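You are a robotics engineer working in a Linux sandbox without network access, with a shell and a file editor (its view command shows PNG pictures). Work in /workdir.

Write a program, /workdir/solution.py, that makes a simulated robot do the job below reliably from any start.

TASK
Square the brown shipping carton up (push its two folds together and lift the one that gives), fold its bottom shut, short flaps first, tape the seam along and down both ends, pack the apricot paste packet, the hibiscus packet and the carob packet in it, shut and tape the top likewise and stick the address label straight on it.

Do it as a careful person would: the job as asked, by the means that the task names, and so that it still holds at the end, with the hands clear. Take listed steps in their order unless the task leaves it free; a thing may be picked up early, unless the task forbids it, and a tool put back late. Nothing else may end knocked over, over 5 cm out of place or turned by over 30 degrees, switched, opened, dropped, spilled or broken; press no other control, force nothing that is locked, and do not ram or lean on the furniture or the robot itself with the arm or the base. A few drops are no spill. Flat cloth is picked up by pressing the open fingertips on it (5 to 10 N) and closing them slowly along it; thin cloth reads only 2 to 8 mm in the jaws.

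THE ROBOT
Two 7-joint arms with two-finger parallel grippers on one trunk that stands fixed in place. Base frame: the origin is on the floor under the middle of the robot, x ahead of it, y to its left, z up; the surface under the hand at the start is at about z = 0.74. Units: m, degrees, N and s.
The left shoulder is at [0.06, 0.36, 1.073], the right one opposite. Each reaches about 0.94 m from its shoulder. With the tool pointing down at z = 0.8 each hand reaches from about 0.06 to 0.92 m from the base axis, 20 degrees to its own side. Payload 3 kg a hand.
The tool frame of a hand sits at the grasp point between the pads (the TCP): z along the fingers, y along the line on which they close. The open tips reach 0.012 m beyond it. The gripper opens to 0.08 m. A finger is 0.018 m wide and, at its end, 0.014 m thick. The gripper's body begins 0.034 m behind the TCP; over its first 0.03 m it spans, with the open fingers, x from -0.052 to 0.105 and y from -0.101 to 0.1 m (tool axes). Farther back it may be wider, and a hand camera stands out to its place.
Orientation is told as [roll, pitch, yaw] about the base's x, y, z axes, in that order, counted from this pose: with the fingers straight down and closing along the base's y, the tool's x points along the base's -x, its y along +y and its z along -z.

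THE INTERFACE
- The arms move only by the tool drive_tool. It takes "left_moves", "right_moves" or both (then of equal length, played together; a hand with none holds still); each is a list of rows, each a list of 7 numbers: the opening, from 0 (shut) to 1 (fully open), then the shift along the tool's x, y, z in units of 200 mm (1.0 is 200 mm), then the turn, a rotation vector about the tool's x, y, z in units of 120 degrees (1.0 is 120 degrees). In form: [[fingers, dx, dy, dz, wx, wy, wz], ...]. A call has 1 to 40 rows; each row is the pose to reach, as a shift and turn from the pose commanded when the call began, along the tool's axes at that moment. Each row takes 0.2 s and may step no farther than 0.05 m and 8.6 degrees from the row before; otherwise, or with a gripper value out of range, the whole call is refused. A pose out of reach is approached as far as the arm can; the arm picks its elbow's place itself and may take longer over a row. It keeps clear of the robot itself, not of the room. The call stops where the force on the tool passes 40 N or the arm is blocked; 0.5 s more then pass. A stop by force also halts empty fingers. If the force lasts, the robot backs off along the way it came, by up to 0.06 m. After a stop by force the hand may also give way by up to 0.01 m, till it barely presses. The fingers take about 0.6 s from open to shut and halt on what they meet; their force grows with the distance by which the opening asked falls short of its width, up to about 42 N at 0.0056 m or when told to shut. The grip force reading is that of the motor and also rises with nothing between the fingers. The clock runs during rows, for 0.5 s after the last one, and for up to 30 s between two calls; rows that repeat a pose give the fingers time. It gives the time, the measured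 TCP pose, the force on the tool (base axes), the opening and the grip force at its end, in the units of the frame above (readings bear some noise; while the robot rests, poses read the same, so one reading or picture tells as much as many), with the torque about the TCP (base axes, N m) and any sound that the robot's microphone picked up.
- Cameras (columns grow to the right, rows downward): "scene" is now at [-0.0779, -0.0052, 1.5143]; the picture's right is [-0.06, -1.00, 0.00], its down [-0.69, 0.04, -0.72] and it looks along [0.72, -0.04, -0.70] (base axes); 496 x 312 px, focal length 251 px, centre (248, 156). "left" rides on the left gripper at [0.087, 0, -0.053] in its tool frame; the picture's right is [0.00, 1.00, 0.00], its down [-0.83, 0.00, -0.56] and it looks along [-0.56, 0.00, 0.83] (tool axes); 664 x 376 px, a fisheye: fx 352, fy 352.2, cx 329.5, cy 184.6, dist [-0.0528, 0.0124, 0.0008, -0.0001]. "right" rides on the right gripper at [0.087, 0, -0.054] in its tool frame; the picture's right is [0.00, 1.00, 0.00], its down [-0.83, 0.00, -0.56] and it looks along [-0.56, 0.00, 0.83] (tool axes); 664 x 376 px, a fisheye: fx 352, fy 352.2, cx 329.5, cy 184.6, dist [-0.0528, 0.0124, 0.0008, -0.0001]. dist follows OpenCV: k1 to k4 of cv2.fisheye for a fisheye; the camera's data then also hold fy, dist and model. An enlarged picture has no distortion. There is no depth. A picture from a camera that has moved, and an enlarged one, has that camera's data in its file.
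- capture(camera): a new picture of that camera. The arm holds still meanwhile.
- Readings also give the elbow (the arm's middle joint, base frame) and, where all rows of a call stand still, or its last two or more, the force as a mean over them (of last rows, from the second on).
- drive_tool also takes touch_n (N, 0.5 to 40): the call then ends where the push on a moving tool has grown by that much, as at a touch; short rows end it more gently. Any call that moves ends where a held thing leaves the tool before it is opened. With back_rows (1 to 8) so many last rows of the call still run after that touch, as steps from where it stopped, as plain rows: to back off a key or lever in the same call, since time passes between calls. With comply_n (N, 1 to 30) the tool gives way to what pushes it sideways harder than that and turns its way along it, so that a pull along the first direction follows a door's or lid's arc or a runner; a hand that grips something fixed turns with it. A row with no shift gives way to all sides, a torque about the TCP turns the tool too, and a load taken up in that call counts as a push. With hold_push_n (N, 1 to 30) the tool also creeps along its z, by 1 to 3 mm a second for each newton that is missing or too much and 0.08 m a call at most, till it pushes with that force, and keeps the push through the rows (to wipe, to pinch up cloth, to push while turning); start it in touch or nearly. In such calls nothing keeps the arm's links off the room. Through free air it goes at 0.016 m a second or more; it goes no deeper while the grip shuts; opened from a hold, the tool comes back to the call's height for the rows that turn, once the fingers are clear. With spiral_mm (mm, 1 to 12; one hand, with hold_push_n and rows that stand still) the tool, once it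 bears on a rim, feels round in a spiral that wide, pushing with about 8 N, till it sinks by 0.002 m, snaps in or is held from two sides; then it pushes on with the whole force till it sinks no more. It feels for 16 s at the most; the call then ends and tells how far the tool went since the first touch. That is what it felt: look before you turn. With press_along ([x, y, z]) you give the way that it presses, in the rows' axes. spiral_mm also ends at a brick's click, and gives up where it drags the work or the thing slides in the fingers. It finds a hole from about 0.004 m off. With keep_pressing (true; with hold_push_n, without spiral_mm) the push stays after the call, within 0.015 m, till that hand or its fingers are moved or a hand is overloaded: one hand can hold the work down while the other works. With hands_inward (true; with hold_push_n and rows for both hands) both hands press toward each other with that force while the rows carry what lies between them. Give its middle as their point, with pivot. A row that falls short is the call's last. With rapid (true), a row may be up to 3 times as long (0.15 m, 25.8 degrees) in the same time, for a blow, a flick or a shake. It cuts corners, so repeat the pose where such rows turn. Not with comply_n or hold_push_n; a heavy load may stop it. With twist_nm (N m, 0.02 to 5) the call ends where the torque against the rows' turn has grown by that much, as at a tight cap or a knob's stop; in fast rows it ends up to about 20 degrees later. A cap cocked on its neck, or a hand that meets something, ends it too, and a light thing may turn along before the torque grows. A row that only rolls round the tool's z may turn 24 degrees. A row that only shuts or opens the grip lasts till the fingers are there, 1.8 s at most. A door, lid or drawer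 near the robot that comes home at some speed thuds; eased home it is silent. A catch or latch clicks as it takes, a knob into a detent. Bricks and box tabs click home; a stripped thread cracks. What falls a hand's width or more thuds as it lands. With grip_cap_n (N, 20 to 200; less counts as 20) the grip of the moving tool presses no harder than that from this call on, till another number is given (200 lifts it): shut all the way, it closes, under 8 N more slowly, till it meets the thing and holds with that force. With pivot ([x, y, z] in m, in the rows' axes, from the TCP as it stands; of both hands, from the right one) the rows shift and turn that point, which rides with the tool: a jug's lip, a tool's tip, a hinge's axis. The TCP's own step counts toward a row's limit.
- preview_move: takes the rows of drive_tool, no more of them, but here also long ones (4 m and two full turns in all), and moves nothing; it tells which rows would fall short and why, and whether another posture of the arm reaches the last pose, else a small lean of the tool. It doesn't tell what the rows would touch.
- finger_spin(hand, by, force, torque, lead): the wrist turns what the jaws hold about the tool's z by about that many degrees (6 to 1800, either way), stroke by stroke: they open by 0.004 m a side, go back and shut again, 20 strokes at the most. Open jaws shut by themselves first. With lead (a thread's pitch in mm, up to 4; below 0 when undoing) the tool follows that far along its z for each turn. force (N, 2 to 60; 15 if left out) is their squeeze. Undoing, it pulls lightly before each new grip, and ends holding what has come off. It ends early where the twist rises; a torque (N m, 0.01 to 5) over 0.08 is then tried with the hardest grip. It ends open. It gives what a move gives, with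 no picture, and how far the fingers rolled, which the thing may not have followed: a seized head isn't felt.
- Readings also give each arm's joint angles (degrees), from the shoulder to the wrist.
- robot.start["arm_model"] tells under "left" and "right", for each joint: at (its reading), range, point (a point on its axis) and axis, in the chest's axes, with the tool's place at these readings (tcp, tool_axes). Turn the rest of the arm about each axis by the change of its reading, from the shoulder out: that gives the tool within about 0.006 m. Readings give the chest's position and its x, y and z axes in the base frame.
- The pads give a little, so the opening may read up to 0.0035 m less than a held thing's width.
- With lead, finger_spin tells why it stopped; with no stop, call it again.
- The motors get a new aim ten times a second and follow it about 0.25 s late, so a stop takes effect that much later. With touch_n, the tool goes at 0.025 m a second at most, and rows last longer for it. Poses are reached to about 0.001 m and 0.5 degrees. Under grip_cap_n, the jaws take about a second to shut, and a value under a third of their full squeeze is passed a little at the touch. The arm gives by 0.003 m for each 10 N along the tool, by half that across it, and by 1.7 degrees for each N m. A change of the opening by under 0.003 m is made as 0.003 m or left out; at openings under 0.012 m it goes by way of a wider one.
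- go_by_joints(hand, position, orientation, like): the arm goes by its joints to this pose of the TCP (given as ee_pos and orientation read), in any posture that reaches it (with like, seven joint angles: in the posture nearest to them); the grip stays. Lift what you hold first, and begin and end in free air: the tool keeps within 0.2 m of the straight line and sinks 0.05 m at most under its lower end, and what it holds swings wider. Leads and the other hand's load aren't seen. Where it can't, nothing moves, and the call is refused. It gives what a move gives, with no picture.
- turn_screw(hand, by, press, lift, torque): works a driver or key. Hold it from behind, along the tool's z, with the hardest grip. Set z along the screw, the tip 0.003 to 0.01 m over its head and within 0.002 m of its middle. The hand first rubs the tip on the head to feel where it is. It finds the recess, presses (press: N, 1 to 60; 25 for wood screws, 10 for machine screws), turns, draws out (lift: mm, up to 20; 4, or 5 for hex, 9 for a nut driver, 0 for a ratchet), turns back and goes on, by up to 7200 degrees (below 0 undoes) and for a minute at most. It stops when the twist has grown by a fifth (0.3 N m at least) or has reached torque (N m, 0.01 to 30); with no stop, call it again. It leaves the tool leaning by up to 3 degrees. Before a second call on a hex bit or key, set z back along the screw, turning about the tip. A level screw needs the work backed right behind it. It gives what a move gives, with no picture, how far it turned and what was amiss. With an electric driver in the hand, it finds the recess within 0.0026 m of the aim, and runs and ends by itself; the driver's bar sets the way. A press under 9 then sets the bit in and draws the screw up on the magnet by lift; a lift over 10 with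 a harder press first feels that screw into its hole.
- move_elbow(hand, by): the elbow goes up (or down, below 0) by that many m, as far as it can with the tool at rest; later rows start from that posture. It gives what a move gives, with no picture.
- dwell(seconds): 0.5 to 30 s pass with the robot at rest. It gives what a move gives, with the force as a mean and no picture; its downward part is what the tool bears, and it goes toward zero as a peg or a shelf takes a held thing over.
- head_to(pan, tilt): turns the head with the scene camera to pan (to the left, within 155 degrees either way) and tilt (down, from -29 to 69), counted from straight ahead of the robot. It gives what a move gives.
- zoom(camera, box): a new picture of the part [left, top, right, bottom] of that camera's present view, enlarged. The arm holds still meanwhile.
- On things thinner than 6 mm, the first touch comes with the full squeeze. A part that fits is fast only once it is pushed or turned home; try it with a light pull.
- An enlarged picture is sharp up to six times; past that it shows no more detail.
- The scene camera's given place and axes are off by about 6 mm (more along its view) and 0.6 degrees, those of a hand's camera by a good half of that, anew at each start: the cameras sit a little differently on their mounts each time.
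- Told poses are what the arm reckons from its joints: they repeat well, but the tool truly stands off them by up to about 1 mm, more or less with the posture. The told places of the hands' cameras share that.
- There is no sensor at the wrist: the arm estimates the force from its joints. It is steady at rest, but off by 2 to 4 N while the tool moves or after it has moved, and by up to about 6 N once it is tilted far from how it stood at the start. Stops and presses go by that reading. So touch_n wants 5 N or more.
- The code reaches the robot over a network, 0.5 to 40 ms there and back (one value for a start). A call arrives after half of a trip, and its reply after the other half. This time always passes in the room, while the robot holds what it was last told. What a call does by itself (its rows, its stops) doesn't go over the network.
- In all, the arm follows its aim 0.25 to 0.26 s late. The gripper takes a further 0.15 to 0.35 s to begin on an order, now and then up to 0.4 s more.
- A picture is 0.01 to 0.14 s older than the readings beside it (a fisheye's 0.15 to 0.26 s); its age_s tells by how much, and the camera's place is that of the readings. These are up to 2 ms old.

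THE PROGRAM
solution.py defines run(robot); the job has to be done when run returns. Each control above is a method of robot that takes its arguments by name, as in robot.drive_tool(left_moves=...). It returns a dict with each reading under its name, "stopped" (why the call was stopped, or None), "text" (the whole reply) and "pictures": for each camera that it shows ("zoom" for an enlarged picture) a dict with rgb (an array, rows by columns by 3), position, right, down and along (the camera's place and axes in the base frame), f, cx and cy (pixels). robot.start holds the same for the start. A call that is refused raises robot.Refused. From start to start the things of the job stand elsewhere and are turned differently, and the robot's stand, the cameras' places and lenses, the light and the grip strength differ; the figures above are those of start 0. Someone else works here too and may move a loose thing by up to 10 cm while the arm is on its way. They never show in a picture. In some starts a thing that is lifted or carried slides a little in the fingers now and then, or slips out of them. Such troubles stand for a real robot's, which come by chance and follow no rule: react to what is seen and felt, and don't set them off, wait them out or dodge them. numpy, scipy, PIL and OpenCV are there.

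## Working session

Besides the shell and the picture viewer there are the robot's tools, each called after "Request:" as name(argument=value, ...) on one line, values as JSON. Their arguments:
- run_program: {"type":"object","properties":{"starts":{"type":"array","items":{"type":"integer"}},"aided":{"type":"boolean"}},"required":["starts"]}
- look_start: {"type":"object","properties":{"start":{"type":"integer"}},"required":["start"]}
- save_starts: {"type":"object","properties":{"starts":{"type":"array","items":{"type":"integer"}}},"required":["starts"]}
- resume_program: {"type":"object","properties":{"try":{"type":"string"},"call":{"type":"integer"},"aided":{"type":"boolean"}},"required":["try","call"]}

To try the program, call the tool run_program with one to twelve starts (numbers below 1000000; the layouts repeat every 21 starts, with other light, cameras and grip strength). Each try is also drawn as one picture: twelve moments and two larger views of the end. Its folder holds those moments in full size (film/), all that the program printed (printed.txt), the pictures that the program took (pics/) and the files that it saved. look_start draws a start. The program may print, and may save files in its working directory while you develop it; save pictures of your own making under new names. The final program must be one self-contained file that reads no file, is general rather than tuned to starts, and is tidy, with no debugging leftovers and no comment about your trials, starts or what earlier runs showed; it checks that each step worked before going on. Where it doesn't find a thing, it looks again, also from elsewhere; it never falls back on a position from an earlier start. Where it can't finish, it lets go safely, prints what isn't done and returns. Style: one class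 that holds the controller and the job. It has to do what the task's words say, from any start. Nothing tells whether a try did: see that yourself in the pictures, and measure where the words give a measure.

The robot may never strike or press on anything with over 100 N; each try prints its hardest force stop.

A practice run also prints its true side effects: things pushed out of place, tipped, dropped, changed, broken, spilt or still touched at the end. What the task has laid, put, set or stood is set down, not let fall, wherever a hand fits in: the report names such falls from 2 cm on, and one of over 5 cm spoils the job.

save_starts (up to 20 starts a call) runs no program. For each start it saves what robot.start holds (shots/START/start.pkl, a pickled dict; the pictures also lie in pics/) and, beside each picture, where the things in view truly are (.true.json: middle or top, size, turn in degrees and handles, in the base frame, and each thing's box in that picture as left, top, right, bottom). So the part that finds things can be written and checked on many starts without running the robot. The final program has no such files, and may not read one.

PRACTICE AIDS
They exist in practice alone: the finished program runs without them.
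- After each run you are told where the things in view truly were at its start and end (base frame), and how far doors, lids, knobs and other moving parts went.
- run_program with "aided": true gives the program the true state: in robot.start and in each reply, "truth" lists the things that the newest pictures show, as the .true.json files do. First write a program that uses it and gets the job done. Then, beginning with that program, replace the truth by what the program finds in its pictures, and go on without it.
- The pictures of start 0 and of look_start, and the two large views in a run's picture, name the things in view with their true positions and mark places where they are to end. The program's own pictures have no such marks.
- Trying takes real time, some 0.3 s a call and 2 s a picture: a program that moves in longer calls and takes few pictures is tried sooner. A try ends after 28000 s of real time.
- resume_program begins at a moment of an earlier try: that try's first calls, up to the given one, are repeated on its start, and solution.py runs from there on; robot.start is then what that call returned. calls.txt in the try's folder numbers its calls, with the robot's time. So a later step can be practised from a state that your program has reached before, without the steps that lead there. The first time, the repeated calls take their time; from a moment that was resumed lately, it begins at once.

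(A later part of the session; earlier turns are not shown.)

View /workdir/tmp/m.png

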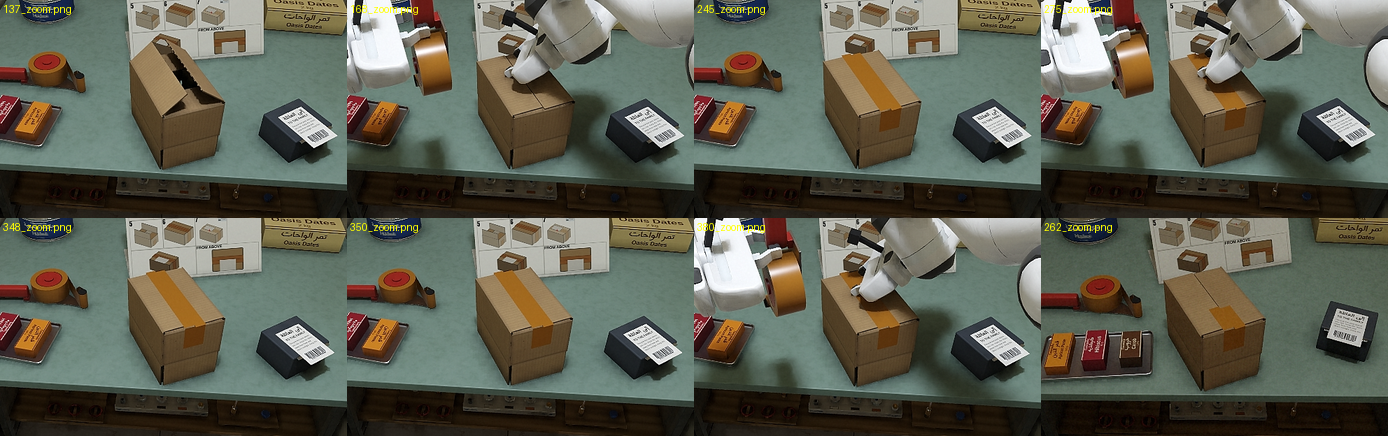

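```bash
cd /workdir && ls && wc -l src/*.py && cat dev/mk.sh && cat dev/final.sh && ls runs | tail -20
```

```text
dev
old
pics
runs
shots
solution.py
src
start0
tmp
  179 src/a_geo.py
  228 src/a_see.py
  218 src/b_poses.py
  289 src/c_arms.py
  164 src/d_look.py
  460 src/e_steps.py
    5 src/head.py
 1543 total
#!/bin/bash
# mk.sh first last tries [run folders to take the state from; RUN:STEP gives another first step]
cd /workdir; cat src/a_geo.py src/a_see.py src/b_poses.py src/c_arms.py src/d_look.py src/e_steps.py dev/dbg.py > solution.py
python3 - "$@" <<'P'
import sys,pickle,base64,zlib
first,last,tries=map(int,sys.argv[1:4]); s='\ndef run(robot):\n    j=Dev(robot); first=%d\n'%first
if len(sys.argv)>4:
    ds=[]
    for r in sys.argv[4:]:
        r,k=(r.split(':')+[first])[:2]; r=r.replace('runs/','')
        d=pickle.load(open('runs/%s/state%02d.pkl'%(r,int(k)),'rb')); print(r,'resume at call',d['n']); ds.append({**d,'first':int(k),'head':{**d['head'],'rgb':0*d['head']['rgb']}})
    s+='    import base64,zlib; ds=pickle.loads(zlib.decompress(base64.b64decode(%r)))\n'%base64.b64encode(zlib.compress(pickle.dumps(ds)))
    s+='    d=min(ds,key=lambda d:sum(math.dist(d["aim"][h][0],j.aim[h][0]) for h in HANDS)+0.001*abs(d.get("time",j.state["time"])-j.state["time"])+(math.dist(d["C"],j.robot.T["C"]["centre"]) if "C" in d and "C" in j.robot.T else 0)); j.robot.n=d.pop("n"); first=d.pop("first"); j.__dict__.update(d)\n'
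import os; s+='    '+os.environ.get('EXTRA','pass')+'\n'
open('solution.py','a').write(s+'    j.drive(first,%d,%d)\n'%(last,tries))
P
python3 -m pyflakes solution.py 2>/dev/null; python3 -c "import ast;ast.parse(open('solution.py').read())"
#!/bin/bash
cd /workdir; (cat src/head.py; cat src/a_geo.py src/a_see.py src/b_poses.py src/c_arms.py src/d_look.py src/e_steps.py; printf '\n\ndef run(robot):\n    Job(robot).work()\n') > solution.py; python3 -m pyflakes solution.py 2>/dev/null; python3 -c "import ast;ast.parse(open('solution.py').read())"
086_start14
087_start12
087_start15
088_start12
088_start19
089_start12
089_start14
089_start16
090_start1
090_start13
090_start14
090_start16
090_start18
090_start19
090_start2
090_start20
090_start3
090_start4
090_start6
090_start7
```

```bash
cd /workdir && cat src/head.py src/e_steps.py
```

```text
"""Makes up a flat shipping carton, packs three packets in it, tapes it shut and labels it, with two arms.

Things are found by fitting coloured models to the cameras' pictures. A place is (x, y, yaw) on the table;
lengths are in m, angles in degrees and forces in N.
"""

    # ---------------------------------------------------------------- the carton

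    def squeeze(self, k):
        """How hard the hands press towards each other; k points to the left one."""
        return (self.reading("left", "wrist_force") - self.reading("right", "wrist_force")) @ k / 2

    def drag(self, places):
        """Presses on the flat carton and draws it along the table through the places.

        It follows a turn best under an upright hand whose fingertips are on one wall."""
        options = list(itertools.product(HANDS, (0, 90, 180, 270), (0, 25)))
        ways = [[pressing(hand, place, spin, lean) for place in places] for hand, spin, lean in options]
        way = ways[self.easiest([way[::2] for way in ways], dislikes=[spin % 180 / 30 + lean / 12 for _, spin, lean in options])]
        self.approach(moved(way[0], 0.025 * Z), *way[::2])
        self.move(way[0], step=0.003)
        self.move(*way, step=0.006, swing=3)
        self.move(moved(way[-1], 0.04 * Z), step=0.01)

    def see_tube(self, *guesses):
        """Measures the carton at any stage of being squared up and gives the angle of its short walls."""
        self.park()
        if self.creased:
            *place, angle = self.see_carton(tube_model, *((*guess, angle) for guess in guesses for angle in (85, 45, 5)))
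            self.places["carton"] = vec(*place)
            if angle > 4.5:
                return angle
        self.see_flat(*guesses)
        return 0

    def lay_out(self):
        """Moves the carton, unless it stands too high for that, to where both hands have room at its folds,
        looking at it after each part of a long turn. Gives the angle of its short walls."""
        angle = self.see_tube(self.places["carton"])
        goal = self.best_place(self.squaring_cost, range(-120, -74, 15))
        for _ in range(10):
            place = self.places["carton"]
            if angle > 50 or sum(self.squaring_cost(place)) < sum(self.squaring_cost(goal)) + 1.5 or near(place, goal, 0.005, 3):
                return angle
            stops = [stop for stop in self.route(place, goal) if abs(wrap(stop[2] - place[2])) < 50]
            self.drag(stops)
            angle = self.see_tube(stops[-1], stops[len(stops) // 2], place)
        raise RuntimeError("the flat carton did not come along")

    def squeeze_folds(self, fold, u):
        """Pushes the folds together until the one that gives can be lifted, and tells how far that took."""
        free, push = self.squeeze(-u), 0.008
        for _ in range(6):
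            self.move(fold(0, push), step=0.004)
            missing = 30 - self.squeeze(-u) + free
            if missing < 2:
                return push
            push += min(0.006, 0.00045 * missing)
        raise RuntimeError("the hands did not meet the carton's folds")

    def square_up(self):
        """Raises the short walls and bends them well past upright, as they spring back."""
        start = self.lay_out()
        place = self.places["carton"]
        fold, u = functools.partial(folding, place, self.folder(place)[1]), heading(place[2])
        self.approach(moved(fold(start, -0.014), 0.04 * Z), fold(60, 0))
        self.lower(fold(start, -0.012))
        self.creased = True
        push = 0.011 if start else self.squeeze_folds(fold, u)
        arc = ((4, 1), (7, 0.94), (11, 0.7), (15, 0.47), (20, 0.3), (30, 0.18), *((angle, 0) for angle in (40, 50, 60, 68, 75, 80, 85, 90)))
        self.move(*(fold(angle, max(0.002, share * push), np.interp(angle, (50, 60, 75, 85), (0, 0.002, 0.002, 0.008)))
                    for angle, share in arc if angle > min(start - 3, 84)), step=0.006)
        self.withdraw("left", 0.05 * Z - 0.03 * u, 0.2 * Z - 0.05 * u)
        self.park("left")
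        self.move(*(only("right", fold(angle, 0.002, 0.008 - (angle - 90) / 9000)) for angle in range(95, 141, 5)), step=0.008, exact=False)
        self.wait(6)
        self.move(*(only("right", fold(angle, 0, -0.001)) for angle in range(130, 79, -10)), step=0.012)
        self.withdraw("right", 0.03 * Z + 0.02 * u)
        angle = self.see_tube(place)
        if abs(angle - 90) > 14:
            raise RuntimeError("the carton did not stay square")
        middle, u = frame(*self.places["carton"])
        self.box = vec(*(middle + u * (run_in(angle) - HALF_WIDE * (1 - cos(angle))))[:2], yaw_of(-u))

    def tumble(self, start, shape):
        """Takes the carton between the hands, turns its near side up and sets it down on the bench."""
        clamp = functools.partial(tumbling, start, self.bench, shape, self.tumbler(start, self.bench, shape, (35, 42, 50))[1])
        self.approach(*(clamp(*point) for point in TUMBLE_WAY))
        free = self.squeeze(heading(start[2]))
        self.move(clamp(0, -0.005), step=0.004)
        if self.squeeze(heading(start[2])) - free < 4:
            raise RuntimeError("the hands did not meet the carton's sides")
        self.move(*(clamp(f, -0.005, 0.015) for f in np.linspace(0, 1, 16)), step=0.02)
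        self.move(clamp(1, -0.005, 0.0005), step=0.004)
        self.move(*(clamp(*point) for point in TUMBLE_WAY[-2:]), step=0.005)

    def stand_up(self):
        self.tumble(self.box, TUBE_UP)
        self.see_box(self.bench, 0, 0)

    def turn_over(self):
        self.tumble(self.box + 90 * Z, BOX_OVER)
        self.tumble(self.bench, BOX_UP)
        self.rim = LOW_RIM
        self.see_box(self.bench + 90 * Z, 0, 0)

    def bring(self, goal, sides):
        """Slides the standing carton to a place by one of the flaps on the given sides, unless it is there or they are all down."""
        self.see_box(self.box, *self.bends)
        for _ in range(3):
            start, (short, long) = self.box, self.bends
            if near(start, goal, 0.015, 5, 180) or long > 25:
                self.box = vec(*start[:2], goal[2] + wrap(start[2] - goal[2], 180))
                return
            ways = [sliding(hand, start, end, self.rim, side, long if side % 180 else short, camera)
                    for end in (goal, goal + 180 * Z) if abs(wrap(end[2] - start[2])) < 120
                    for hand in HANDS for side in sides for camera in (1, -1)]
            before, around, *way, after = ways[self.easiest([[*way[::2], self.hover(way[-1], 1.07)] for way in ways])]
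            self.approach(before, *way[::2], after)
            self.move(around, moved(way[0], jaws=0.6), step=0.01)
            self.move(way[0], rest=5, grip_cap_n=200)
            self.move(*way, step=0.015, swing=5)
            self.move(moved(way[-1], jaws=0.6), rest=3)
            self.move(after, step=0.02, exact=False)
            self.see_box(goal, short, long)
        raise RuntimeError("the carton did not come along")

    def spread_flaps(self, place, half):
        push = functools.partial(spreading, place, half)
        self.approach(moved(push(-16), 0.05 * Z), push(90))
        self.move(*(push(bend) for bend in (-16, *range(0, 91, 15))), step=0.008)
        self.wait(4)
        self.move(*(push(bend) for bend in (75, 60, 45, 30, 15)), step=0.015)
        self.move(moved(push(15), 0.08 * Z))

    def open_long_flaps(self):
        self.bring(self.bench + 90 * Z, (0, 180))
        self.spread_flaps(self.box - 90 * Z, HALF_WIDE)
        self.see_box(self.box, self.bends[0], -45)
        if self.bends[1] > -25:
            raise RuntimeError("the long flaps did not stay open")

    def open_short_flaps(self):
        self.bring(self.berth, (0, 180))
        self.spread_flaps(self.box, HALF_LONG)
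        self.see_box(self.box, -45, self.bends[1])
        if self.bends[0] > -25:
            raise RuntimeError("the short flaps did not stay open")

    def fold_short_flaps(self):
        self.bring(self.bench if self.rim == HIGH_RIM else self.berth, (90, 270))
        push = functools.partial(tucking, self.box, self.rim)
        self.approach(push(-0.075, 0.022, 0.2), push(0.038, 0))
        self.move(push(-0.05, 0.024, 0.2), push(-0.03, 0.038, 0.6), push(-0.008, 0.045), push(0.02, 0.04), push(0.033, 0.025),
                  push(0.038, 0.005), push(0.038, -0.01), push(0.034, -0.022), push(0.026 - 0.003 * (self.rim == HIGH_RIM), -0.027), step=0.006)
        self.wait(10)
        self.move(push(0.035, 0.04), step=0.012)
        self.move(push(-0.02, 0.1))
        self.see_box(self.box, 80, self.bends[1])
        if self.bends[0] < 45:
            raise RuntimeError("the short flaps did not stay down")

    def fold_long_flaps(self):
        """A short flap that stands up a little would jam the long ones, so where there is room one hand holds it down at first."""
        self.bring(self.dock, (90, 270))
        place = self.box
        push = functools.partial(closing, place, self.rim)
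        outside, way = push(-70, 0.08), [push(bend) for bend in range(-45, 76, 15)]
        if self.bends[1] < -30:
            holder, folder = sorted(HANDS, key=lambda hand: self.trouble(holding(hand, self.box)))
            hold = functools.partial(holding, holder, self.box)
            self.approach({**outside, **hold(0, 0.07)}, {**way[6], **hold()}, outside, push(90))
            self.move(hold(), step=0.008)
            self.move(*(only(folder, goal) for goal in way[:7]), step=0.007)
            self.move(hold(0.03, 0.065), moved(only(holder, outside), 0.05 * Z), only(holder, outside), step=0.02)
            way[:6] = [{**goal, **only(folder, way[6])} for goal in way[:6]]
        else:
            self.approach(outside, push(90))
        self.move(*way, push(90), step=0.007)
        self.wait(10)
        self.move(*(push(bend) for bend in (75, 60, 45, 30)), step=0.012)
        self.see_box(self.box, 90, 50)
        if self.bends[1] < 35 or not near(self.box, place, 0.018, 8):
            raise RuntimeError("the long flaps did not stay down")

    # ---------------------------------------------------------------- things in the hand

    def take(self, name, grasps, widths, force):
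        """Closes the left hand on a thing and gives the goals that lift it."""
        over, *down, goal, raised, lifted = self.reach_for(name, grasps)
        self.move(over, step=0.015, swing=5)
        self.move(*down, step=0.01, touch_n=10)
        self.move(goal, rest=5, grip_cap_n=force)
        if not widths[0] < self.reading("left", "opening") < widths[1]:
            raise RuntimeError(f"the jaws missed the {name}")
        self.load = name
        self.homes.setdefault(name, (goal, lifted))
        return raised, lifted

    def check_load(self):
        if self.reading("left", "opening") < 0.015:
            raise RuntimeError(f"the {self.load} has slipped out")

    def check_gun(self, seated):
        self.check_load()
        if abs(self.see_sag() - seated) > 0.012:
            raise RuntimeError("the tape gun has slid in the jaws")

    def put_back(self):
        """Sets what the left hand holds down where it was first taken from; if it has slid, it meets the table early."""
        goal, lifted = self.homes[self.load]
        self.approach(lifted, goal, height=1.13)
        with contextlib.suppress(RuntimeError):
            self.move(moved(goal, 0.003 * Z), step=0.008, swing=5, touch_n=14)
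        self.load = None
        self.move(self.here("left", jaws=0.8), rest=3, exact=False)
        self.move(self.here("left", back=0.08), exact=False)

    def pack(self, name):
        if name in self.places:
            self.park("right")
            self.move(*self.take(name, lambda place: packet_grasps(place, PACKETS[name][3]), (0.024, 0.058), 20), step=0.008)
            self.rise("left", height=0.98)
            self.check_load()
            self.measure_box(self.box, *self.bends)
            goal = packing(self.box, *SLOTS[name])
            self.approach(moved(goal, 0.18 * Z), goal, height=0.98)
            self.move(moved(goal, 0.08 * Z))
            self.move(goal, step=0.008)
            self.check_load()
            self.load = None
            del self.places[name]
            self.move(moved(goal, jaws=0.76), rest=4)
            self.withdraw("left", 0.05 * Z, step=0.015)
            self.withdraw("left", 0.15 * Z)

    # ---------------------------------------------------------------- the tape

    def steady(self, top, options, points, spring=0):
        """Holds the carton down with the right hand, clear of the gun at the given points. On flaps that stand up
        the hand twists by spring as they go down, so that the fingertips ride on them without turning the carton."""
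        left = self.sweep("left", [taping(self.box, top, *point) for point in points], gun=True, start=self.reading("left", "joint angles"))[1]
        s, spin, lean, camera = self.steadier(self.box, top, options, left)[1]
        way = [moved(steadying(self.box, top, s, spin - spring * min(1, h / 0.03) ** 2, lean, camera, 1 - spring / 60 * max(0, 1 - (h / 0.03) ** 2)), h * Z)
               for h in (0.06, 0.03, 0.024, 0.016, 0.008, 0)]
        self.approach(moved(way[0], 0.02 * Z - 0.1 * heading(self.box[2] + 90)), way[-1], height=top + 0.14)
        self.move(way[0])
        free = self.reading("right", "wrist_force")[2]
        self.move(*way, step=0.005, swing=2)
        for depth in (0.005, 0.008, 0.011, 0.014, 0.017, 0.02):
            self.move(moved(way[-1], -depth * Z), step=0.006)
            if self.reading("right", "wrist_force")[2] - free > 14:
                return
        raise RuntimeError("the right hand did not meet the carton's top")

    def let_go(self):
        self.withdraw("right", 0.03 * Z, step=0.01)
        self.withdraw("right", 0.05 * Z - 0.16 * heading(self.box[2] + 90))

    def tape(self):
        """Tapes the seam that is on top, unless the flaps are held down already."""
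        top = self.rim + (BOARD if self.rim == HIGH_RIM else 0.0005)
        self.see_box(self.box, *self.bends)
        if not self.taped:
            lift, seated = self.take("tape gun", gun_grasps, (0.015, 0.028), 200), self.see_sag()
            self.move(*lift, step=0.008)
            self.check_gun(seated)
            self.rise("left", height=1.13)
            self.swing_to("left", *(taping(self.box, top, *point) for point in GUN_WAY))
            self.steady(top, AHEAD_OF_GUN, GUN_WAY[:5], 11)
            if not near(self.see_carton(lambda *place: box_model(self.rim)(*place, 90, 90), self.box), self.box, 0.015, 6):
                raise RuntimeError("the carton has moved")
            self.check_gun(seated)
            self.run_tape(self.box, top)
            self.taped = True
            self.park("right")
            self.put_back()
            self.see_box(self.box, 90, 90)
        self.taped = False
        if self.bends[1] < 75:
            raise RuntimeError("the tape does not hold the flaps down")

    def run_tape(self, place, top):
        """Rolls the gun up the near end, along the seam and down the far end, and tips it there to cut the tape."""
        radius, leg, t = 0.0125, 0.038, heading(place[2])
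        n, end, off, width = left_of(t), HALF_LONG + BOARD + radius, np.zeros(3), self.reading("left", "opening")

        def gun(*point):
            return moved(taping(place, top, *point), off)

        def roll(*points):
            self.move(*(gun(*point) for point in points), step=0.003, exact=False)

        def astray(*point):
            """How far the roller really stands from a point."""
            (p, R), (p0, R0, _) = self.pose("left"), taping(place, top, *point)["left"]
            return p - p0 + (R - R0) @ GUN_AXES.T @ (ROLLER - GRIP)

        def pried():
            return self.reading("left", "opening") > width + 0.00025

        def tape_wall(s, begin, finish, lean):
            """Presses the roller on an end and rolls it along, telling whether the tape ran.
            The push prises a weak grip open, and the hand then leans on, so that the gun need not."""
            roll((s, begin, lean))
            side, lever = np.sign(s), gun(s, 0, lean)["left"][0][2] - off[2] - top
            free, twist, self.sounds = self.reading("left", "torque") @ n, 0, ""
            for _ in range(16):
                force = side * (free - self.reading("left", "torque") @ n) / lever
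                if force > (5.4 if "rip" in self.sounds else 7.8) or abs(twist) >= (9 if "rip" in self.sounds else 12):
                    break
                if pried():
                    twist += 3 * side
                else:
                    off[:] -= side * t * 0.001 * np.clip(5.8 - force, 0.8, 3)
                roll((s, begin, lean, 0, twist))
            roll((s, finish, lean, 0, twist), (s, finish, lean))
            return "rip" in self.sounds

        def press_top(point, free):
            for _ in range(8):
                roll(point)
                missing = 7.5 - (self.reading("left", "wrist_force")[2] - free)
                off[2] -= 0.0004 * missing * (abs(missing) > 2)
                if missing < (4 if pried() else 2):
                    return
            raise RuntimeError("the roller did not find the carton's top")

        self.move(gun(*GUN_WAY[1]), gun(*GUN_WAY[2]), gun(-0.14, -leg, -37), step=0.02)
        off[:] = -0.005 * t
        if not tape_wall(-end, -leg, -0.004, -37):
            self.move(gun(*GUN_WAY[2]), step=0.005)
            raise RuntimeError("the tape did not catch")
        off[:] = t * (astray(-end, 0, -37) @ t)
        roll((-end - 0.001, 0.004, -34), (-end + 0.005, radius + 0.003, -29), (-0.1, radius + 0.004, -25))
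        free = self.reading("left", "wrist_force")[2]
        press_top((-0.1, radius, -25), free)
        roll((-0.075, radius, -25))
        self.let_go()
        for s, lean in ((-0.045, -10), (-0.015, 5), (0.015, 20), (0.045, 35), (0.075, 50), (0.098, 50)):
            press_top((s, radius, lean), free)
        self.steady(top, BEHIND_GUN, GUN_WAY[6:])
        off[2] = astray(0, radius, 50)[2]
        roll((0.104, radius, 50), (end - 0.005, radius + 0.002, 50), (end + 0.009, 0.004, 50), (end + 0.009, -0.012, 50))
        off[:] += 0.009 * t
        stuck = tape_wall(end, -0.012, -leg - 0.006, 50)
        off[:] += 0.004 * t
        roll((end, -leg - 0.006, 50))
        self.move(gun(end, -leg - 0.006, 36), swing=2, exact=False)
        self.move(gun(end + 0.035, -leg, 36), step=0.004, exact=False)
        self.move(gun(end + 0.035, 0.05, 36), step=0.01, exact=False)
        self.let_go()
        self.move(gun(end, 0.13, 20))
        if not stuck or "snap" not in self.sounds:
            raise RuntimeError("the tape was not cut" if stuck else "the tape did not stick to the far end")

    # ---------------------------------------------------------------- the label

    def peel_label(self):
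        """Takes the label by its free end and lifts it off the feeder."""
        before, goal, raised, lifted = self.reach_for("label", label_grasps)
        d = heading(self.places["label"][2])
        self.move(before, step=0.02)
        self.move(moved(goal, jaws=0.8), step=0.008)
        self.move(goal, rest=5, grip_cap_n=200)
        self.move(moved(goal, 0.002 * d + 0.015 * Z), moved(goal, 0.012 * d + 0.04 * Z), raised, lifted, step=0.005)
        self.load, self.homes["label"] = "label", (goal, lifted)
        self.park()
        if self.see_label(label_model, self.places["label"], FEEDER)[0] > LIKE:
            self.load = None
            raise RuntimeError("the label stayed on the feeder")

    def stick_label(self):
        """Lays the label beside the seam, its far edge first, slides the jaws off its near end and presses it on."""
        if self.load:
            self.see_box(self.box, 90, 90)
        centre, t = frame(*self.box)
        place = vec(*(centre - 0.004 * t - 0.022 * left_of(t))[:2], self.box[2])
        way, dab = [labelling(place, slope) for slope in range(45, -1, -9)], functools.partial(dabbing, place)
        if self.load:
            self.approach(moved(way[0], 0.05 * Z), *way, dab(0.038, 0))
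            self.move(moved(way[0], 0.008 * Z), step=0.015)
            self.load = None
            self.move(*way, step=0.003)
            self.move(moved(way[-1], 0.002 * Z, jaws=0.16), rest=3)
            self.withdraw("right", 0.008 * Z - 0.031 * t, step=0.004)
            self.move(dab(-0.045, 0.02), step=0.012)
        else:
            self.approach(dab(-0.038, 0.04), dab(0.038, 0))
        for s in (-0.038, 0, 0.038):
            self.move(dab(s, 0.008), dab(s, -0.003), dab(s, -0.003), dab(s, 0.008), step=0.012)
        self.park()
        like, found = self.see_label(stuck_label_model, place, WALL + BOARD)
        if like < LIKE or not near(found, place, 0.025, 7):
            raise RuntimeError("the label does not lie straight on the top")

    # ---------------------------------------------------------------- the job

    def find_carton(self):
        self.find_table([(picture, self.tint[camera], self.blind(camera), None) for camera, picture in self.robot.start["pictures"].items()])
        self.choose_parks()
        self.survey("carton")

    def find_things(self):
        """Finds the rest, the tray being under the packets, and chooses the places for the work."""
        self.survey("label", "tape gun", *PACKETS)
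        a, b = max(itertools.combinations([self.places[name] for name in PACKETS], 2), key=lambda ends: math.dist(ends[0][:2], ends[1][:2]))
        self.places["tray"] = vec(*(a + b)[:2] / 2, yaw_of(b - a))
        self.bench = self.best_place(self.bench_cost, (90, 105, 75, 120))
        self.berth = self.best_place(self.berth_cost, (90, 105, 75, 120))
        self.dock = self.best_place(self.dock_cost, (25, 10, 40))

    def back_off(self):
        """Takes the hands out of the way and puts down what the left one holds; the label stays in the right."""
        self.wait(2)
        for hand, (p, _, jaws) in self.here(*HANDS).items():
            if math.dist(self.pose(hand)[0], p) > 0.03:
                self.aim[hand] = (*self.pose(hand), jaws)
        if self.load == "tape gun" and self.aim["right"][0][2] < 1.0:
            self.withdraw("right", 0.04 * Z, step=0.01)
            self.let_go()
            self.park("right")
        if self.load not in (None, "label"):
            if self.reading("left", "opening") > 0.015:
                self.put_back()
            self.load = None
        for hand in HANDS:
            if self.aim[hand][0][2] < 1.05:
                self.move(self.here(hand, jaws=0.0 if self.load else max(0.6, self.aim[hand][2])), rest=3)
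                self.move(self.here(hand, back=0.03), step=0.01, exact=False)
        self.park()

    def steps(self):
        return [("find the carton", self.find_carton), ("measure the carton", self.measure_flat),
                ("find the other things", self.find_things), ("square the carton up", self.square_up),
                ("stand it on its top", self.stand_up), ("fold the bottom's short flaps", self.fold_short_flaps),
                ("fold the bottom's long flaps", self.fold_long_flaps), ("tape the bottom", self.tape), ("turn the carton over", self.turn_over),
                ("open the long flaps", self.open_long_flaps), ("open the short flaps", self.open_short_flaps),
                *((f"pack the {name}", functools.partial(self.pack, name)) for name in PACKETS),
                ("fold the top's short flaps", self.fold_short_flaps), ("fold the top's long flaps", self.fold_long_flaps),
                ("tape the top", self.tape), ("peel the label off", self.peel_label), ("stick the label on", self.stick_label)]

    def attempt(self, what, step):
        """Tries a step a few times, backing off after each failure, and tells whether it worked."""
        for _ in range(4):
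            try:
                step()
                return True
            except (RuntimeError, self.robot.Refused) as reason:
                print(f"Could not {what}: {reason}")
            for _ in range(2):
                with contextlib.suppress(RuntimeError, self.robot.Refused):
                    self.back_off()
                    break
        return False

    def work(self):
        steps = self.steps()
        while steps and self.attempt(*steps[0]):
            del steps[0]
        if self.load:
            with contextlib.suppress(RuntimeError, self.robot.Refused):
                self.put_back()
                self.park()
        print("Not done: " + "; ".join(what for what, _ in steps) if steps else "The carton is packed, taped and labelled.")
```

```bash
cd /workdir && cat src/c_arms.py
```

```text
class Job:
    """Makes up, packs, tapes and labels the carton. A step that did not work raises RuntimeError."""

    def __init__(self, robot):
        self.robot = robot
        self.state = robot.start
        self.aim = {hand: (*self.pose(hand), min(1.0, self.state[hand + "_opening"] / 0.08)) for hand in HANDS}
        self.tint = {camera: table_tint(picture) for camera, picture in robot.start.get("pictures", {}).items()}
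        self.sounds, self.places, self.parks, self.homes = "", {}, {}, {}
        self.table = self.head = self.bench = self.berth = self.dock = self.box = self.bends = self.load = None
        self.skew, self.rim, self.creased, self.taped = (np.eye(3), np.zeros(3)), HIGH_RIM, False, False

    # ---------------------------------------------------------------- moving the arms

    def pose(self, hand):
        R = Rotation.from_euler("xyz", self.state[hand + "_orientation"], degrees=True).as_matrix()
        return vec(*self.state[hand + "_ee_pos"]), R @ TOOL_DOWN

    def reading(self, hand, name):
        return np.array(self.state[f"{hand}_{name}"])

    def has_gun(self, *hands):
        return self.load == "tape gun" and "left" in hands

    def wait(self, seconds):
        self.state = self.robot.dwell(seconds=seconds)

    def rows(self, hand, path):
        p0, R0, _ = self.aim[hand]
        return [[float(jaws), *(R0.T @ (p - p0) / 0.2).tolist(),
                 *(Rotation.from_matrix(R0.T @ R).as_rotvec() / math.radians(120)).tolist()] for p, R, jaws in path]

    def move(self, *goals, step=0.04, swing=7.5, rest=0, exact=True, **options):
        """Drives the hands through the goals in straight lines, by so many m and degrees a row.

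        Unless the move is exact, a goal out of reach is approached as far as the arm can.
        The gun is moved slowly, as a jolt makes it droop in a weak grip."""
        if self.has_gun(*goals[0]):
            step, swing = min(step, 0.018), min(swing, 5)
        path = legs([self.here(*goals[0]), *goals], step, swing)
        path += path[-1:] * rest
        for first in range(1, len(path), 40):
            part, failed = path[first:first + 40], None
            self.state = self.robot.drive_tool(
                **{hand + "_moves": self.rows(hand, [row[hand] for row in part]) for hand in part[0]}, **options)
            self.sounds += " ".join(line for line in self.state["text"].splitlines() if "heard" in line)
            self.aim.update(part[-1])
            for hand, (p, _, jaws) in part[-1].items():
                short = math.dist(self.pose(hand)[0], p) > 0.012 + 0.0008 * math.hypot(*self.reading(hand, "wrist_force"))
                if short or self.state["stopped"] or f"{hand} hand out of reach" in self.state["text"]:
                    self.aim[hand] = (*self.pose(hand), jaws)
                failed = failed or self.state["stopped"] or (short and exact and f"the {hand} hand fell short of its goal")
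            if failed:
                raise RuntimeError(failed)

    def lower(self, goal):
        """Goes the last bit to a goal slowly, and back if a hand comes down on something."""
        before, free = self.here(*goal), {hand: self.reading(hand, "wrist_force") for hand in goal}
        self.move(goal, step=0.008)
        if max((self.reading(hand, "wrist_force") - free[hand])[2] for hand in goal) > 10:
            self.move(before, step=0.01)
            raise RuntimeError("a hand came down on something")

    def here(self, *hands, **change):
        return moved({hand: self.aim[hand] for hand in hands}, **change)

    def withdraw(self, hand, *shifts, step=0.04):
        self.move(*(self.here(hand, by=shift) for shift in shifts), step=step, exact=False)

    def course(self, hand, way, start=None):
        """How awkward a way is for an arm at best, and its postures at the goals, None at those out of reach.

        From its first posture on, which may be given, the arm moves its joints as little as it can;
        where one of them runs out, it swings round."""
        (middle, ahead), worst, total, tracks = frame(*self.table), np.zeros(1), 0, []
        last = None if start is None else (*forward(hand, start), start[None])
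        for p, R, _ in (goal[hand] for goal in way):
            q, tilt, *joints = postures(hand, p, R)
            if not len(q):
                worst = np.maximum(worst, 30 + 100 * abs(np.linalg.norm(p - 0.207 * R[:, 2] - SHOULDER[hand]) - 0.5))
                tracks.append(None)
                continue
            strain = strains(q, tilt)
            for joint, room in zip(joints, (0.15, 0.09, 0.09)):
                strain += (np.clip(abs((joint - middle) @ left_of(ahead)) + room - TABLE_WIDTH / 2, 0, None) / 0.015) ** 2
            if last:
                nearest = ((q * q).sum(1) - 2 * last[2] @ q.T).argmin(1)
                usual = 30 + 250 * math.dist(p, last[0]) + 75 * np.linalg.norm(cv2.Rodrigues(R.T @ last[1])[0])
                q, strain = q[nearest], strain[nearest] + (np.clip(abs(q[nearest] - last[2]).max(1) - usual, 0, None) / 8) ** 2
            strain = 30 * np.tanh(strain / 30)
            worst, total, last = np.maximum(worst, strain), total + strain, (p, R, q)
            tracks.append(q)
        cost = worst + 0.2 * total / len(way)
        return cost.min(), [None if q is None else q[cost.argmin()] for q in tracks]

    def hover(self, goals, height):
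        """Goals at travelling height over the given ones, drawn in towards the shoulders as far as the reach demands."""
        above = {}
        for hand, (p, R, jaws) in goals.items():
            inward = unit(flat(SHOULDER[hand] - p))
            poses = [(flat(p) + Z * max(height, p[2]) + inward * back, R, jaws) for back in np.arange(0, 0.3, 0.02)]
            above[hand] = poses[np.argmin([self.course(hand, [{hand: pose}])[0] + 0.3 * k for k, pose in enumerate(poses)])]
        return above

    def entry(self, way, height=1.07):
        """A way in short legs, beginning at travelling height."""
        return legs([self.hover(way[0], height), *way], 0.08, 25)

    def rise(self, *hands, height=1.07):
        """Lifts the hands to travelling height; one that cannot go straight up goes nearer to its shoulder and, if empty, more upright."""
        if min(self.aim[hand][0][2] for hand in hands) < height - 0.01:
            self.move(self.hover(self.here(*hands), height), exact=False)
        for hand in hands:
            p, R, jaws = self.aim[hand]
            if p[2] < height - 0.04:
                righting = Rotation.from_rotvec(np.cross(R[:, 2], -Z) * (0 if self.load else 0.6)).as_matrix()
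                self.move({hand: (p + 0.12 * unit(flat(SHOULDER[hand] - p)), righting @ R, jaws)}, exact=False)
                self.move(self.hover(self.here(hand), height))

    def swing_to(self, hand, *way):
        """Takes a hand through free air to the first goal of a way, in the easiest posture for all of it."""
        def via(f):
            place, turned = forward(hand, start + (goal - start) * f) if f < 1 else (p, R)
            return vec(*place[:2], max(place[2], low)), turned, jaws

        (p, R, _), start, goal = way[0][hand], self.reading(hand, "joint angles"), self.course(hand, way)[1][0]
        if goal is None:
            raise RuntimeError(f"the {hand} hand cannot reach {np.round(p, 2)}")
        low, jaws = min(p[2], self.aim[hand][0][2]), self.aim[hand][2]
        if self.has_gun(hand):
            self.move(*({hand: via(k / 6)} for k in range(1, 7)), exact=False)
            start = self.reading(hand, "joint angles")
        parts = 1 + int(abs(goal - start)[:6].max() / 50)
        for k in range(1, parts + 1):
            place, turned, _ = via(k / parts)
            angles = Rotation.from_matrix(turned @ TOOL_DOWN).as_euler("xyz", degrees=True)
            try:
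                self.state = self.robot.go_by_joints(hand=hand, position=place.tolist(), orientation=angles.tolist(),
                                                     like=(start + (goal - start) * k / parts).tolist())
                self.aim[hand] = (*self.pose(hand), jaws)
            except self.robot.Refused:
                self.move(*({hand: via((k - rest) / parts)} for rest in (0.8, 0.6, 0.4, 0.2, 0)), exact=False)
            if self.state["stopped"]:
                raise RuntimeError(self.state["stopped"])

    def approach(self, *way, height=1.07):
        """Brings the hands over the first goal of a way, in postures that suit all of it, and down to that goal."""
        self.rise(*way[0], height=height)
        self.move({hand: (*self.aim[hand][:2], jaws) for hand, (_, _, jaws) in way[0].items()})
        for hand in way[0]:
            self.swing_to(hand, *self.entry(way, height))
        self.move(way[0])

    def park(self, *hands):
        """Lifts the hands and takes them out of the head camera's view of the carton."""
        hands = [hand for hand in hands or HANDS if np.linalg.norm(self.aim[hand][0] - self.parks[hand][0]) > 0.01]
        if hands:
            self.rise(*hands)
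        for hand in hands:
            self.swing_to(hand, self.parks)

    # ---------------------------------------------------------------- planning

    def crowding(self, balls, margin, without=""):
        """How far spheres come inside a margin round the walls, the table, its back part and the things on it."""
        blocks = [(*self.table, 0, side * (TABLE_WIDTH / 2 + 0.5), 0, 2, 0.5, 2) for side in (-1, 1)]
        blocks += [(*self.table, WORK_DEPTH + 0.3 + back, 0, 0, 0.3, 1, height) for back, height in ((0, 0.1), (0.04, 0.3))]
        blocks += [(*self.table, 0.5, 0, -0.1 - margin, 0.5, 1, 0.1)]
        blocks += [(*place, *part) for name, place in self.places.items() if name != without for part in BULK.get(name, ())]
        blocks = np.array(blocks)
        room = clearances(balls, blocks)
        return ((np.maximum(0, margin - room) / 0.01) ** 2 + np.maximum(0, 0.005 - room) / 0.001 * (blocks[:, 5] == 0)).sum()

    def sweep(self, hand, way, without="", gun=False, start=None):
        """How awkward and how tight a way is for an arm, and the spheres that the arm takes up at each goal."""
        strain, track = self.course(hand, way, start)
        balls = [carried(PALM, *goal[hand][:2]) if q is None else spheres(hand, q, goal[hand][2]) for goal, q in zip(way, track)]
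        if gun:
            guns = [carried(GUN_IN_HAND, *goal[hand][:2]) for goal in way]
            strain += max(clash(held, arm[:8]) if q is not None else 0 for held, arm, q in zip(guns, balls, track))
            balls = [np.vstack(parts) for parts in zip(balls, guns)]
        return strain + self.crowding(np.vstack(balls), 0.015, without), balls

    def trouble(self, *way, without=""):
        return sum(self.sweep(hand, [goal for goal in way if hand in goal], without)[0] for hand in way[0])

    def easiest(self, ways, without="", dislikes=0):
        """The index of the way for one hand that gives the least trouble, the other arm staying where it is."""
        def cost(way):
            (hand,), (other,) = way[0], set(HANDS) - set(way[0])
            strain, balls = self.sweep(hand, self.entry(way), without)
            return strain + clash(np.vstack(balls), spheres(other, self.reading(other, "joint angles"), 1.0))

        return np.argmin(np.add([cost(way) for way in ways], dislikes))

    def folder(self, place):
        """The better side for the right hand's camera in squaring: the cost and the side."""
        return min((self.trouble(folding(place, camera, 0, -0.01), folding(place, camera, 60, 0),
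                                 only("right", folding(place, camera, 135, 0))), camera) for camera in (1, -1))

    def tumbler(self, start, end, shape, tilts=(35, 50)):
        """The best tilt of the hands for a quarter turn: the cost and the tilt."""
        return min((self.trouble(*(tumbling(start, end, shape, tilt, *point) for point in TUMBLE_WAY)), tilt) for tilt in tilts)

    def steadier(self, place, top, options, left):
        """The first easy way of holding the carton down that keeps off the left arm's spheres: the cost and the way."""
        goals = [steadying(place, top, *option) for option in options]
        arms = [self.sweep("right", [moved(goal, 0.12 * Z - 0.1 * heading(place[2] + 90)), moved(goal, 0.06 * Z), goal]) for goal in goals]
        costs = [strain + clash(np.vstack(left), np.vstack(right)) + 0.1 * k for k, (strain, right) in enumerate(arms)]
        return min(costs), options[np.argmin(costs)]

    def footing(self, place, half, margin=0.02, resting=None):
        """How badly a carton of these half sizes fits on the table at a place; all but its resting part may stand out."""
        front, ahead = frame(*self.table)
        depth = ((outline(place, resting or half)[:, :3] - front) @ ahead).min()
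        return self.crowding(outline(place, half), margin) + (max(0, 0.02 - depth) / 0.035) ** 4

    def route(self, start, end):
        """The places through which the flat carton best passes from start to end, turning where there is room for that."""
        count = 2 + int(abs(wrap(end[2] - start[2])) / 8)
        yaws = start[2] + wrap(end[2] - start[2]) * np.clip(np.arange(-2, count + 3) / count, 0, 1)
        grid = np.vstack([start[:2], end[:2], (start + end)[:2] / 2 + 0.014 * np.array(list(itertools.product(range(-9, 10), repeat=2)))])
        hops = ((grid[:, None] - grid) ** 2).sum(2) / 0.03 ** 2
        costs, trails = hops[0], []
        for yaw in yaws:
            through = (costs + [self.footing((*point, yaw), (HALF_FLAT, HALF_TUBE), 0.02, (0.06, 0.05)) for point in grid])[:, None] + hops
            costs, trails = through.min(0), [through.argmin(0), *trails]
        k, places = 1, [end]
        for yaw, trail in zip(yaws[::-1], trails):
            k = trail[k]
            places.insert(0, vec(*grid[k], yaw))
        return [start, *places]

    def squaring_cost(self, place):
        middle, u = frame(*place)
        way = place - self.places["carton"]
        yield math.hypot(*way[:2]) / 0.1 + abs(wrap(way[2])) / 90 + (max(0, wrap(place[2] + 78)) / 8) ** 2
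        yield self.footing(place, (HALF_FLAT, HALF_TUBE), 0.012, (HALF_LONG + 0.02, WALL / 2 + 0.01))
        yield self.folder(place)[0]
        yield self.tumbler(vec(*(middle + 0.01 * u)[:2], place[2] + 180), self.bench, TUBE_UP)[0] / 2

    def bench_cost(self, place):
        """The carton's place for the work in which the hands face each other; its yaw points to the left hand."""
        yield max(self.footing(place + side * Z, (HALF_LONG + BOARD, HALF_WIDE + BOARD)) for side in (0, 90))
        yield self.trouble(tucking(place, HIGH_RIM, -0.075, 0.022, 0.2), tucking(place, HIGH_RIM, 0.038, 0.02)) / 2
        yield self.trouble(spreading(place, HALF_WIDE, -16), spreading(place, HALF_WIDE, 90)) / 2
        yield self.tumbler(place, place, BOX_UP)[0] / 2
        yield self.tumbler(place, place, TUBE_UP)[0] / 2

    def berth_cost(self, place):
        """The carton's place for packing, where its open flaps leave room for the hand at the packets."""
        yield math.dist(place[:2], self.bench[:2]) / 0.1 + abs(place[2] - self.bench[2]) / 40
        yield self.footing(place, (HALF_LONG + BOARD, HALF_WIDE + BOARD))
        palms = [carried(PALM, *way[-3]["left"][:2]) for name, (*_, height) in PACKETS.items() if name in self.places
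                 for way in packet_grasps(self.places[name], height)[:2]]
        yield sum(max(0, 0.03 - clearances(palm, vec(*place, *OPEN_FLAPS)[None])[0]) ** 2 for palm in palms) / 0.01 ** 2
        yield self.trouble(spreading(place, HALF_LONG, -16), spreading(place, HALF_LONG, 90)) / 2
        yield self.trouble(tucking(place, LOW_RIM, -0.075, 0.022, 0.2), tucking(place, LOW_RIM, 0.038, -0.02)) / 2
        yield self.trouble(*(packing(place, *slot) for slot in SLOTS.values())) / 2

    def dock_cost(self, place):
        """The carton's place for taping and labelling; its yaw is the way of the gun."""
        yield self.footing(place, (HALF_LONG + BOARD, HALF_WIDE + BOARD))
        for top in (LOW_RIM, HIGH_RIM):
            cost, left = self.sweep("left", [taping(place, top, *point) for point in GUN_WAY], gun=True)
            yield cost
            yield (self.steadier(place, top, AHEAD_OF_GUN[:4], left[:5])[0] + self.steadier(place, top, BEHIND_GUN[1::2], left[6:])[0]) / 2
        yield self.trouble(closing(place, LOW_RIM, -70, 0.08), closing(place, HIGH_RIM, 90)) / 2 + self.trouble(labelling(place, 0)) / 2
        yield self.tumbler(place + 90 * Z, self.bench, BOX_OVER)[0] / 2

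    def best_place(self, costs, yaws):
        """The place round the carton with the least sum of costs; hopeless ones are dropped early."""
        def total(*place):
            for cost in itertools.accumulate(costs(vec(*place))):
                if cost > 2 * min(tried.values(), default=math.inf) + 5:
                    return cost + 10
            tried[place] = cost
            return cost

        front, ahead = frame(*self.table)
        middle = front + left_of(ahead) * ((frame(*self.places["carton"])[0] - front) @ left_of(ahead))
        tried = {}
        for depth, side, yaw in itertools.product((0.15, 0.12, 0.1, 0.19, 0.22, 0.25), (0, 0.03, -0.03, 0.06, -0.07, 0.09, 0.12), yaws):
            total(*(middle + depth * ahead + side * left_of(ahead))[:2], yaw)
        for seed in sorted(tried, key=tried.get)[:1 if min(tried.values()) < 4 else 4]:
            descend(total, vec(*seed), (0.02, 0.02, 7), 40)
        return vec(*min(tried, key=tried.get))
```

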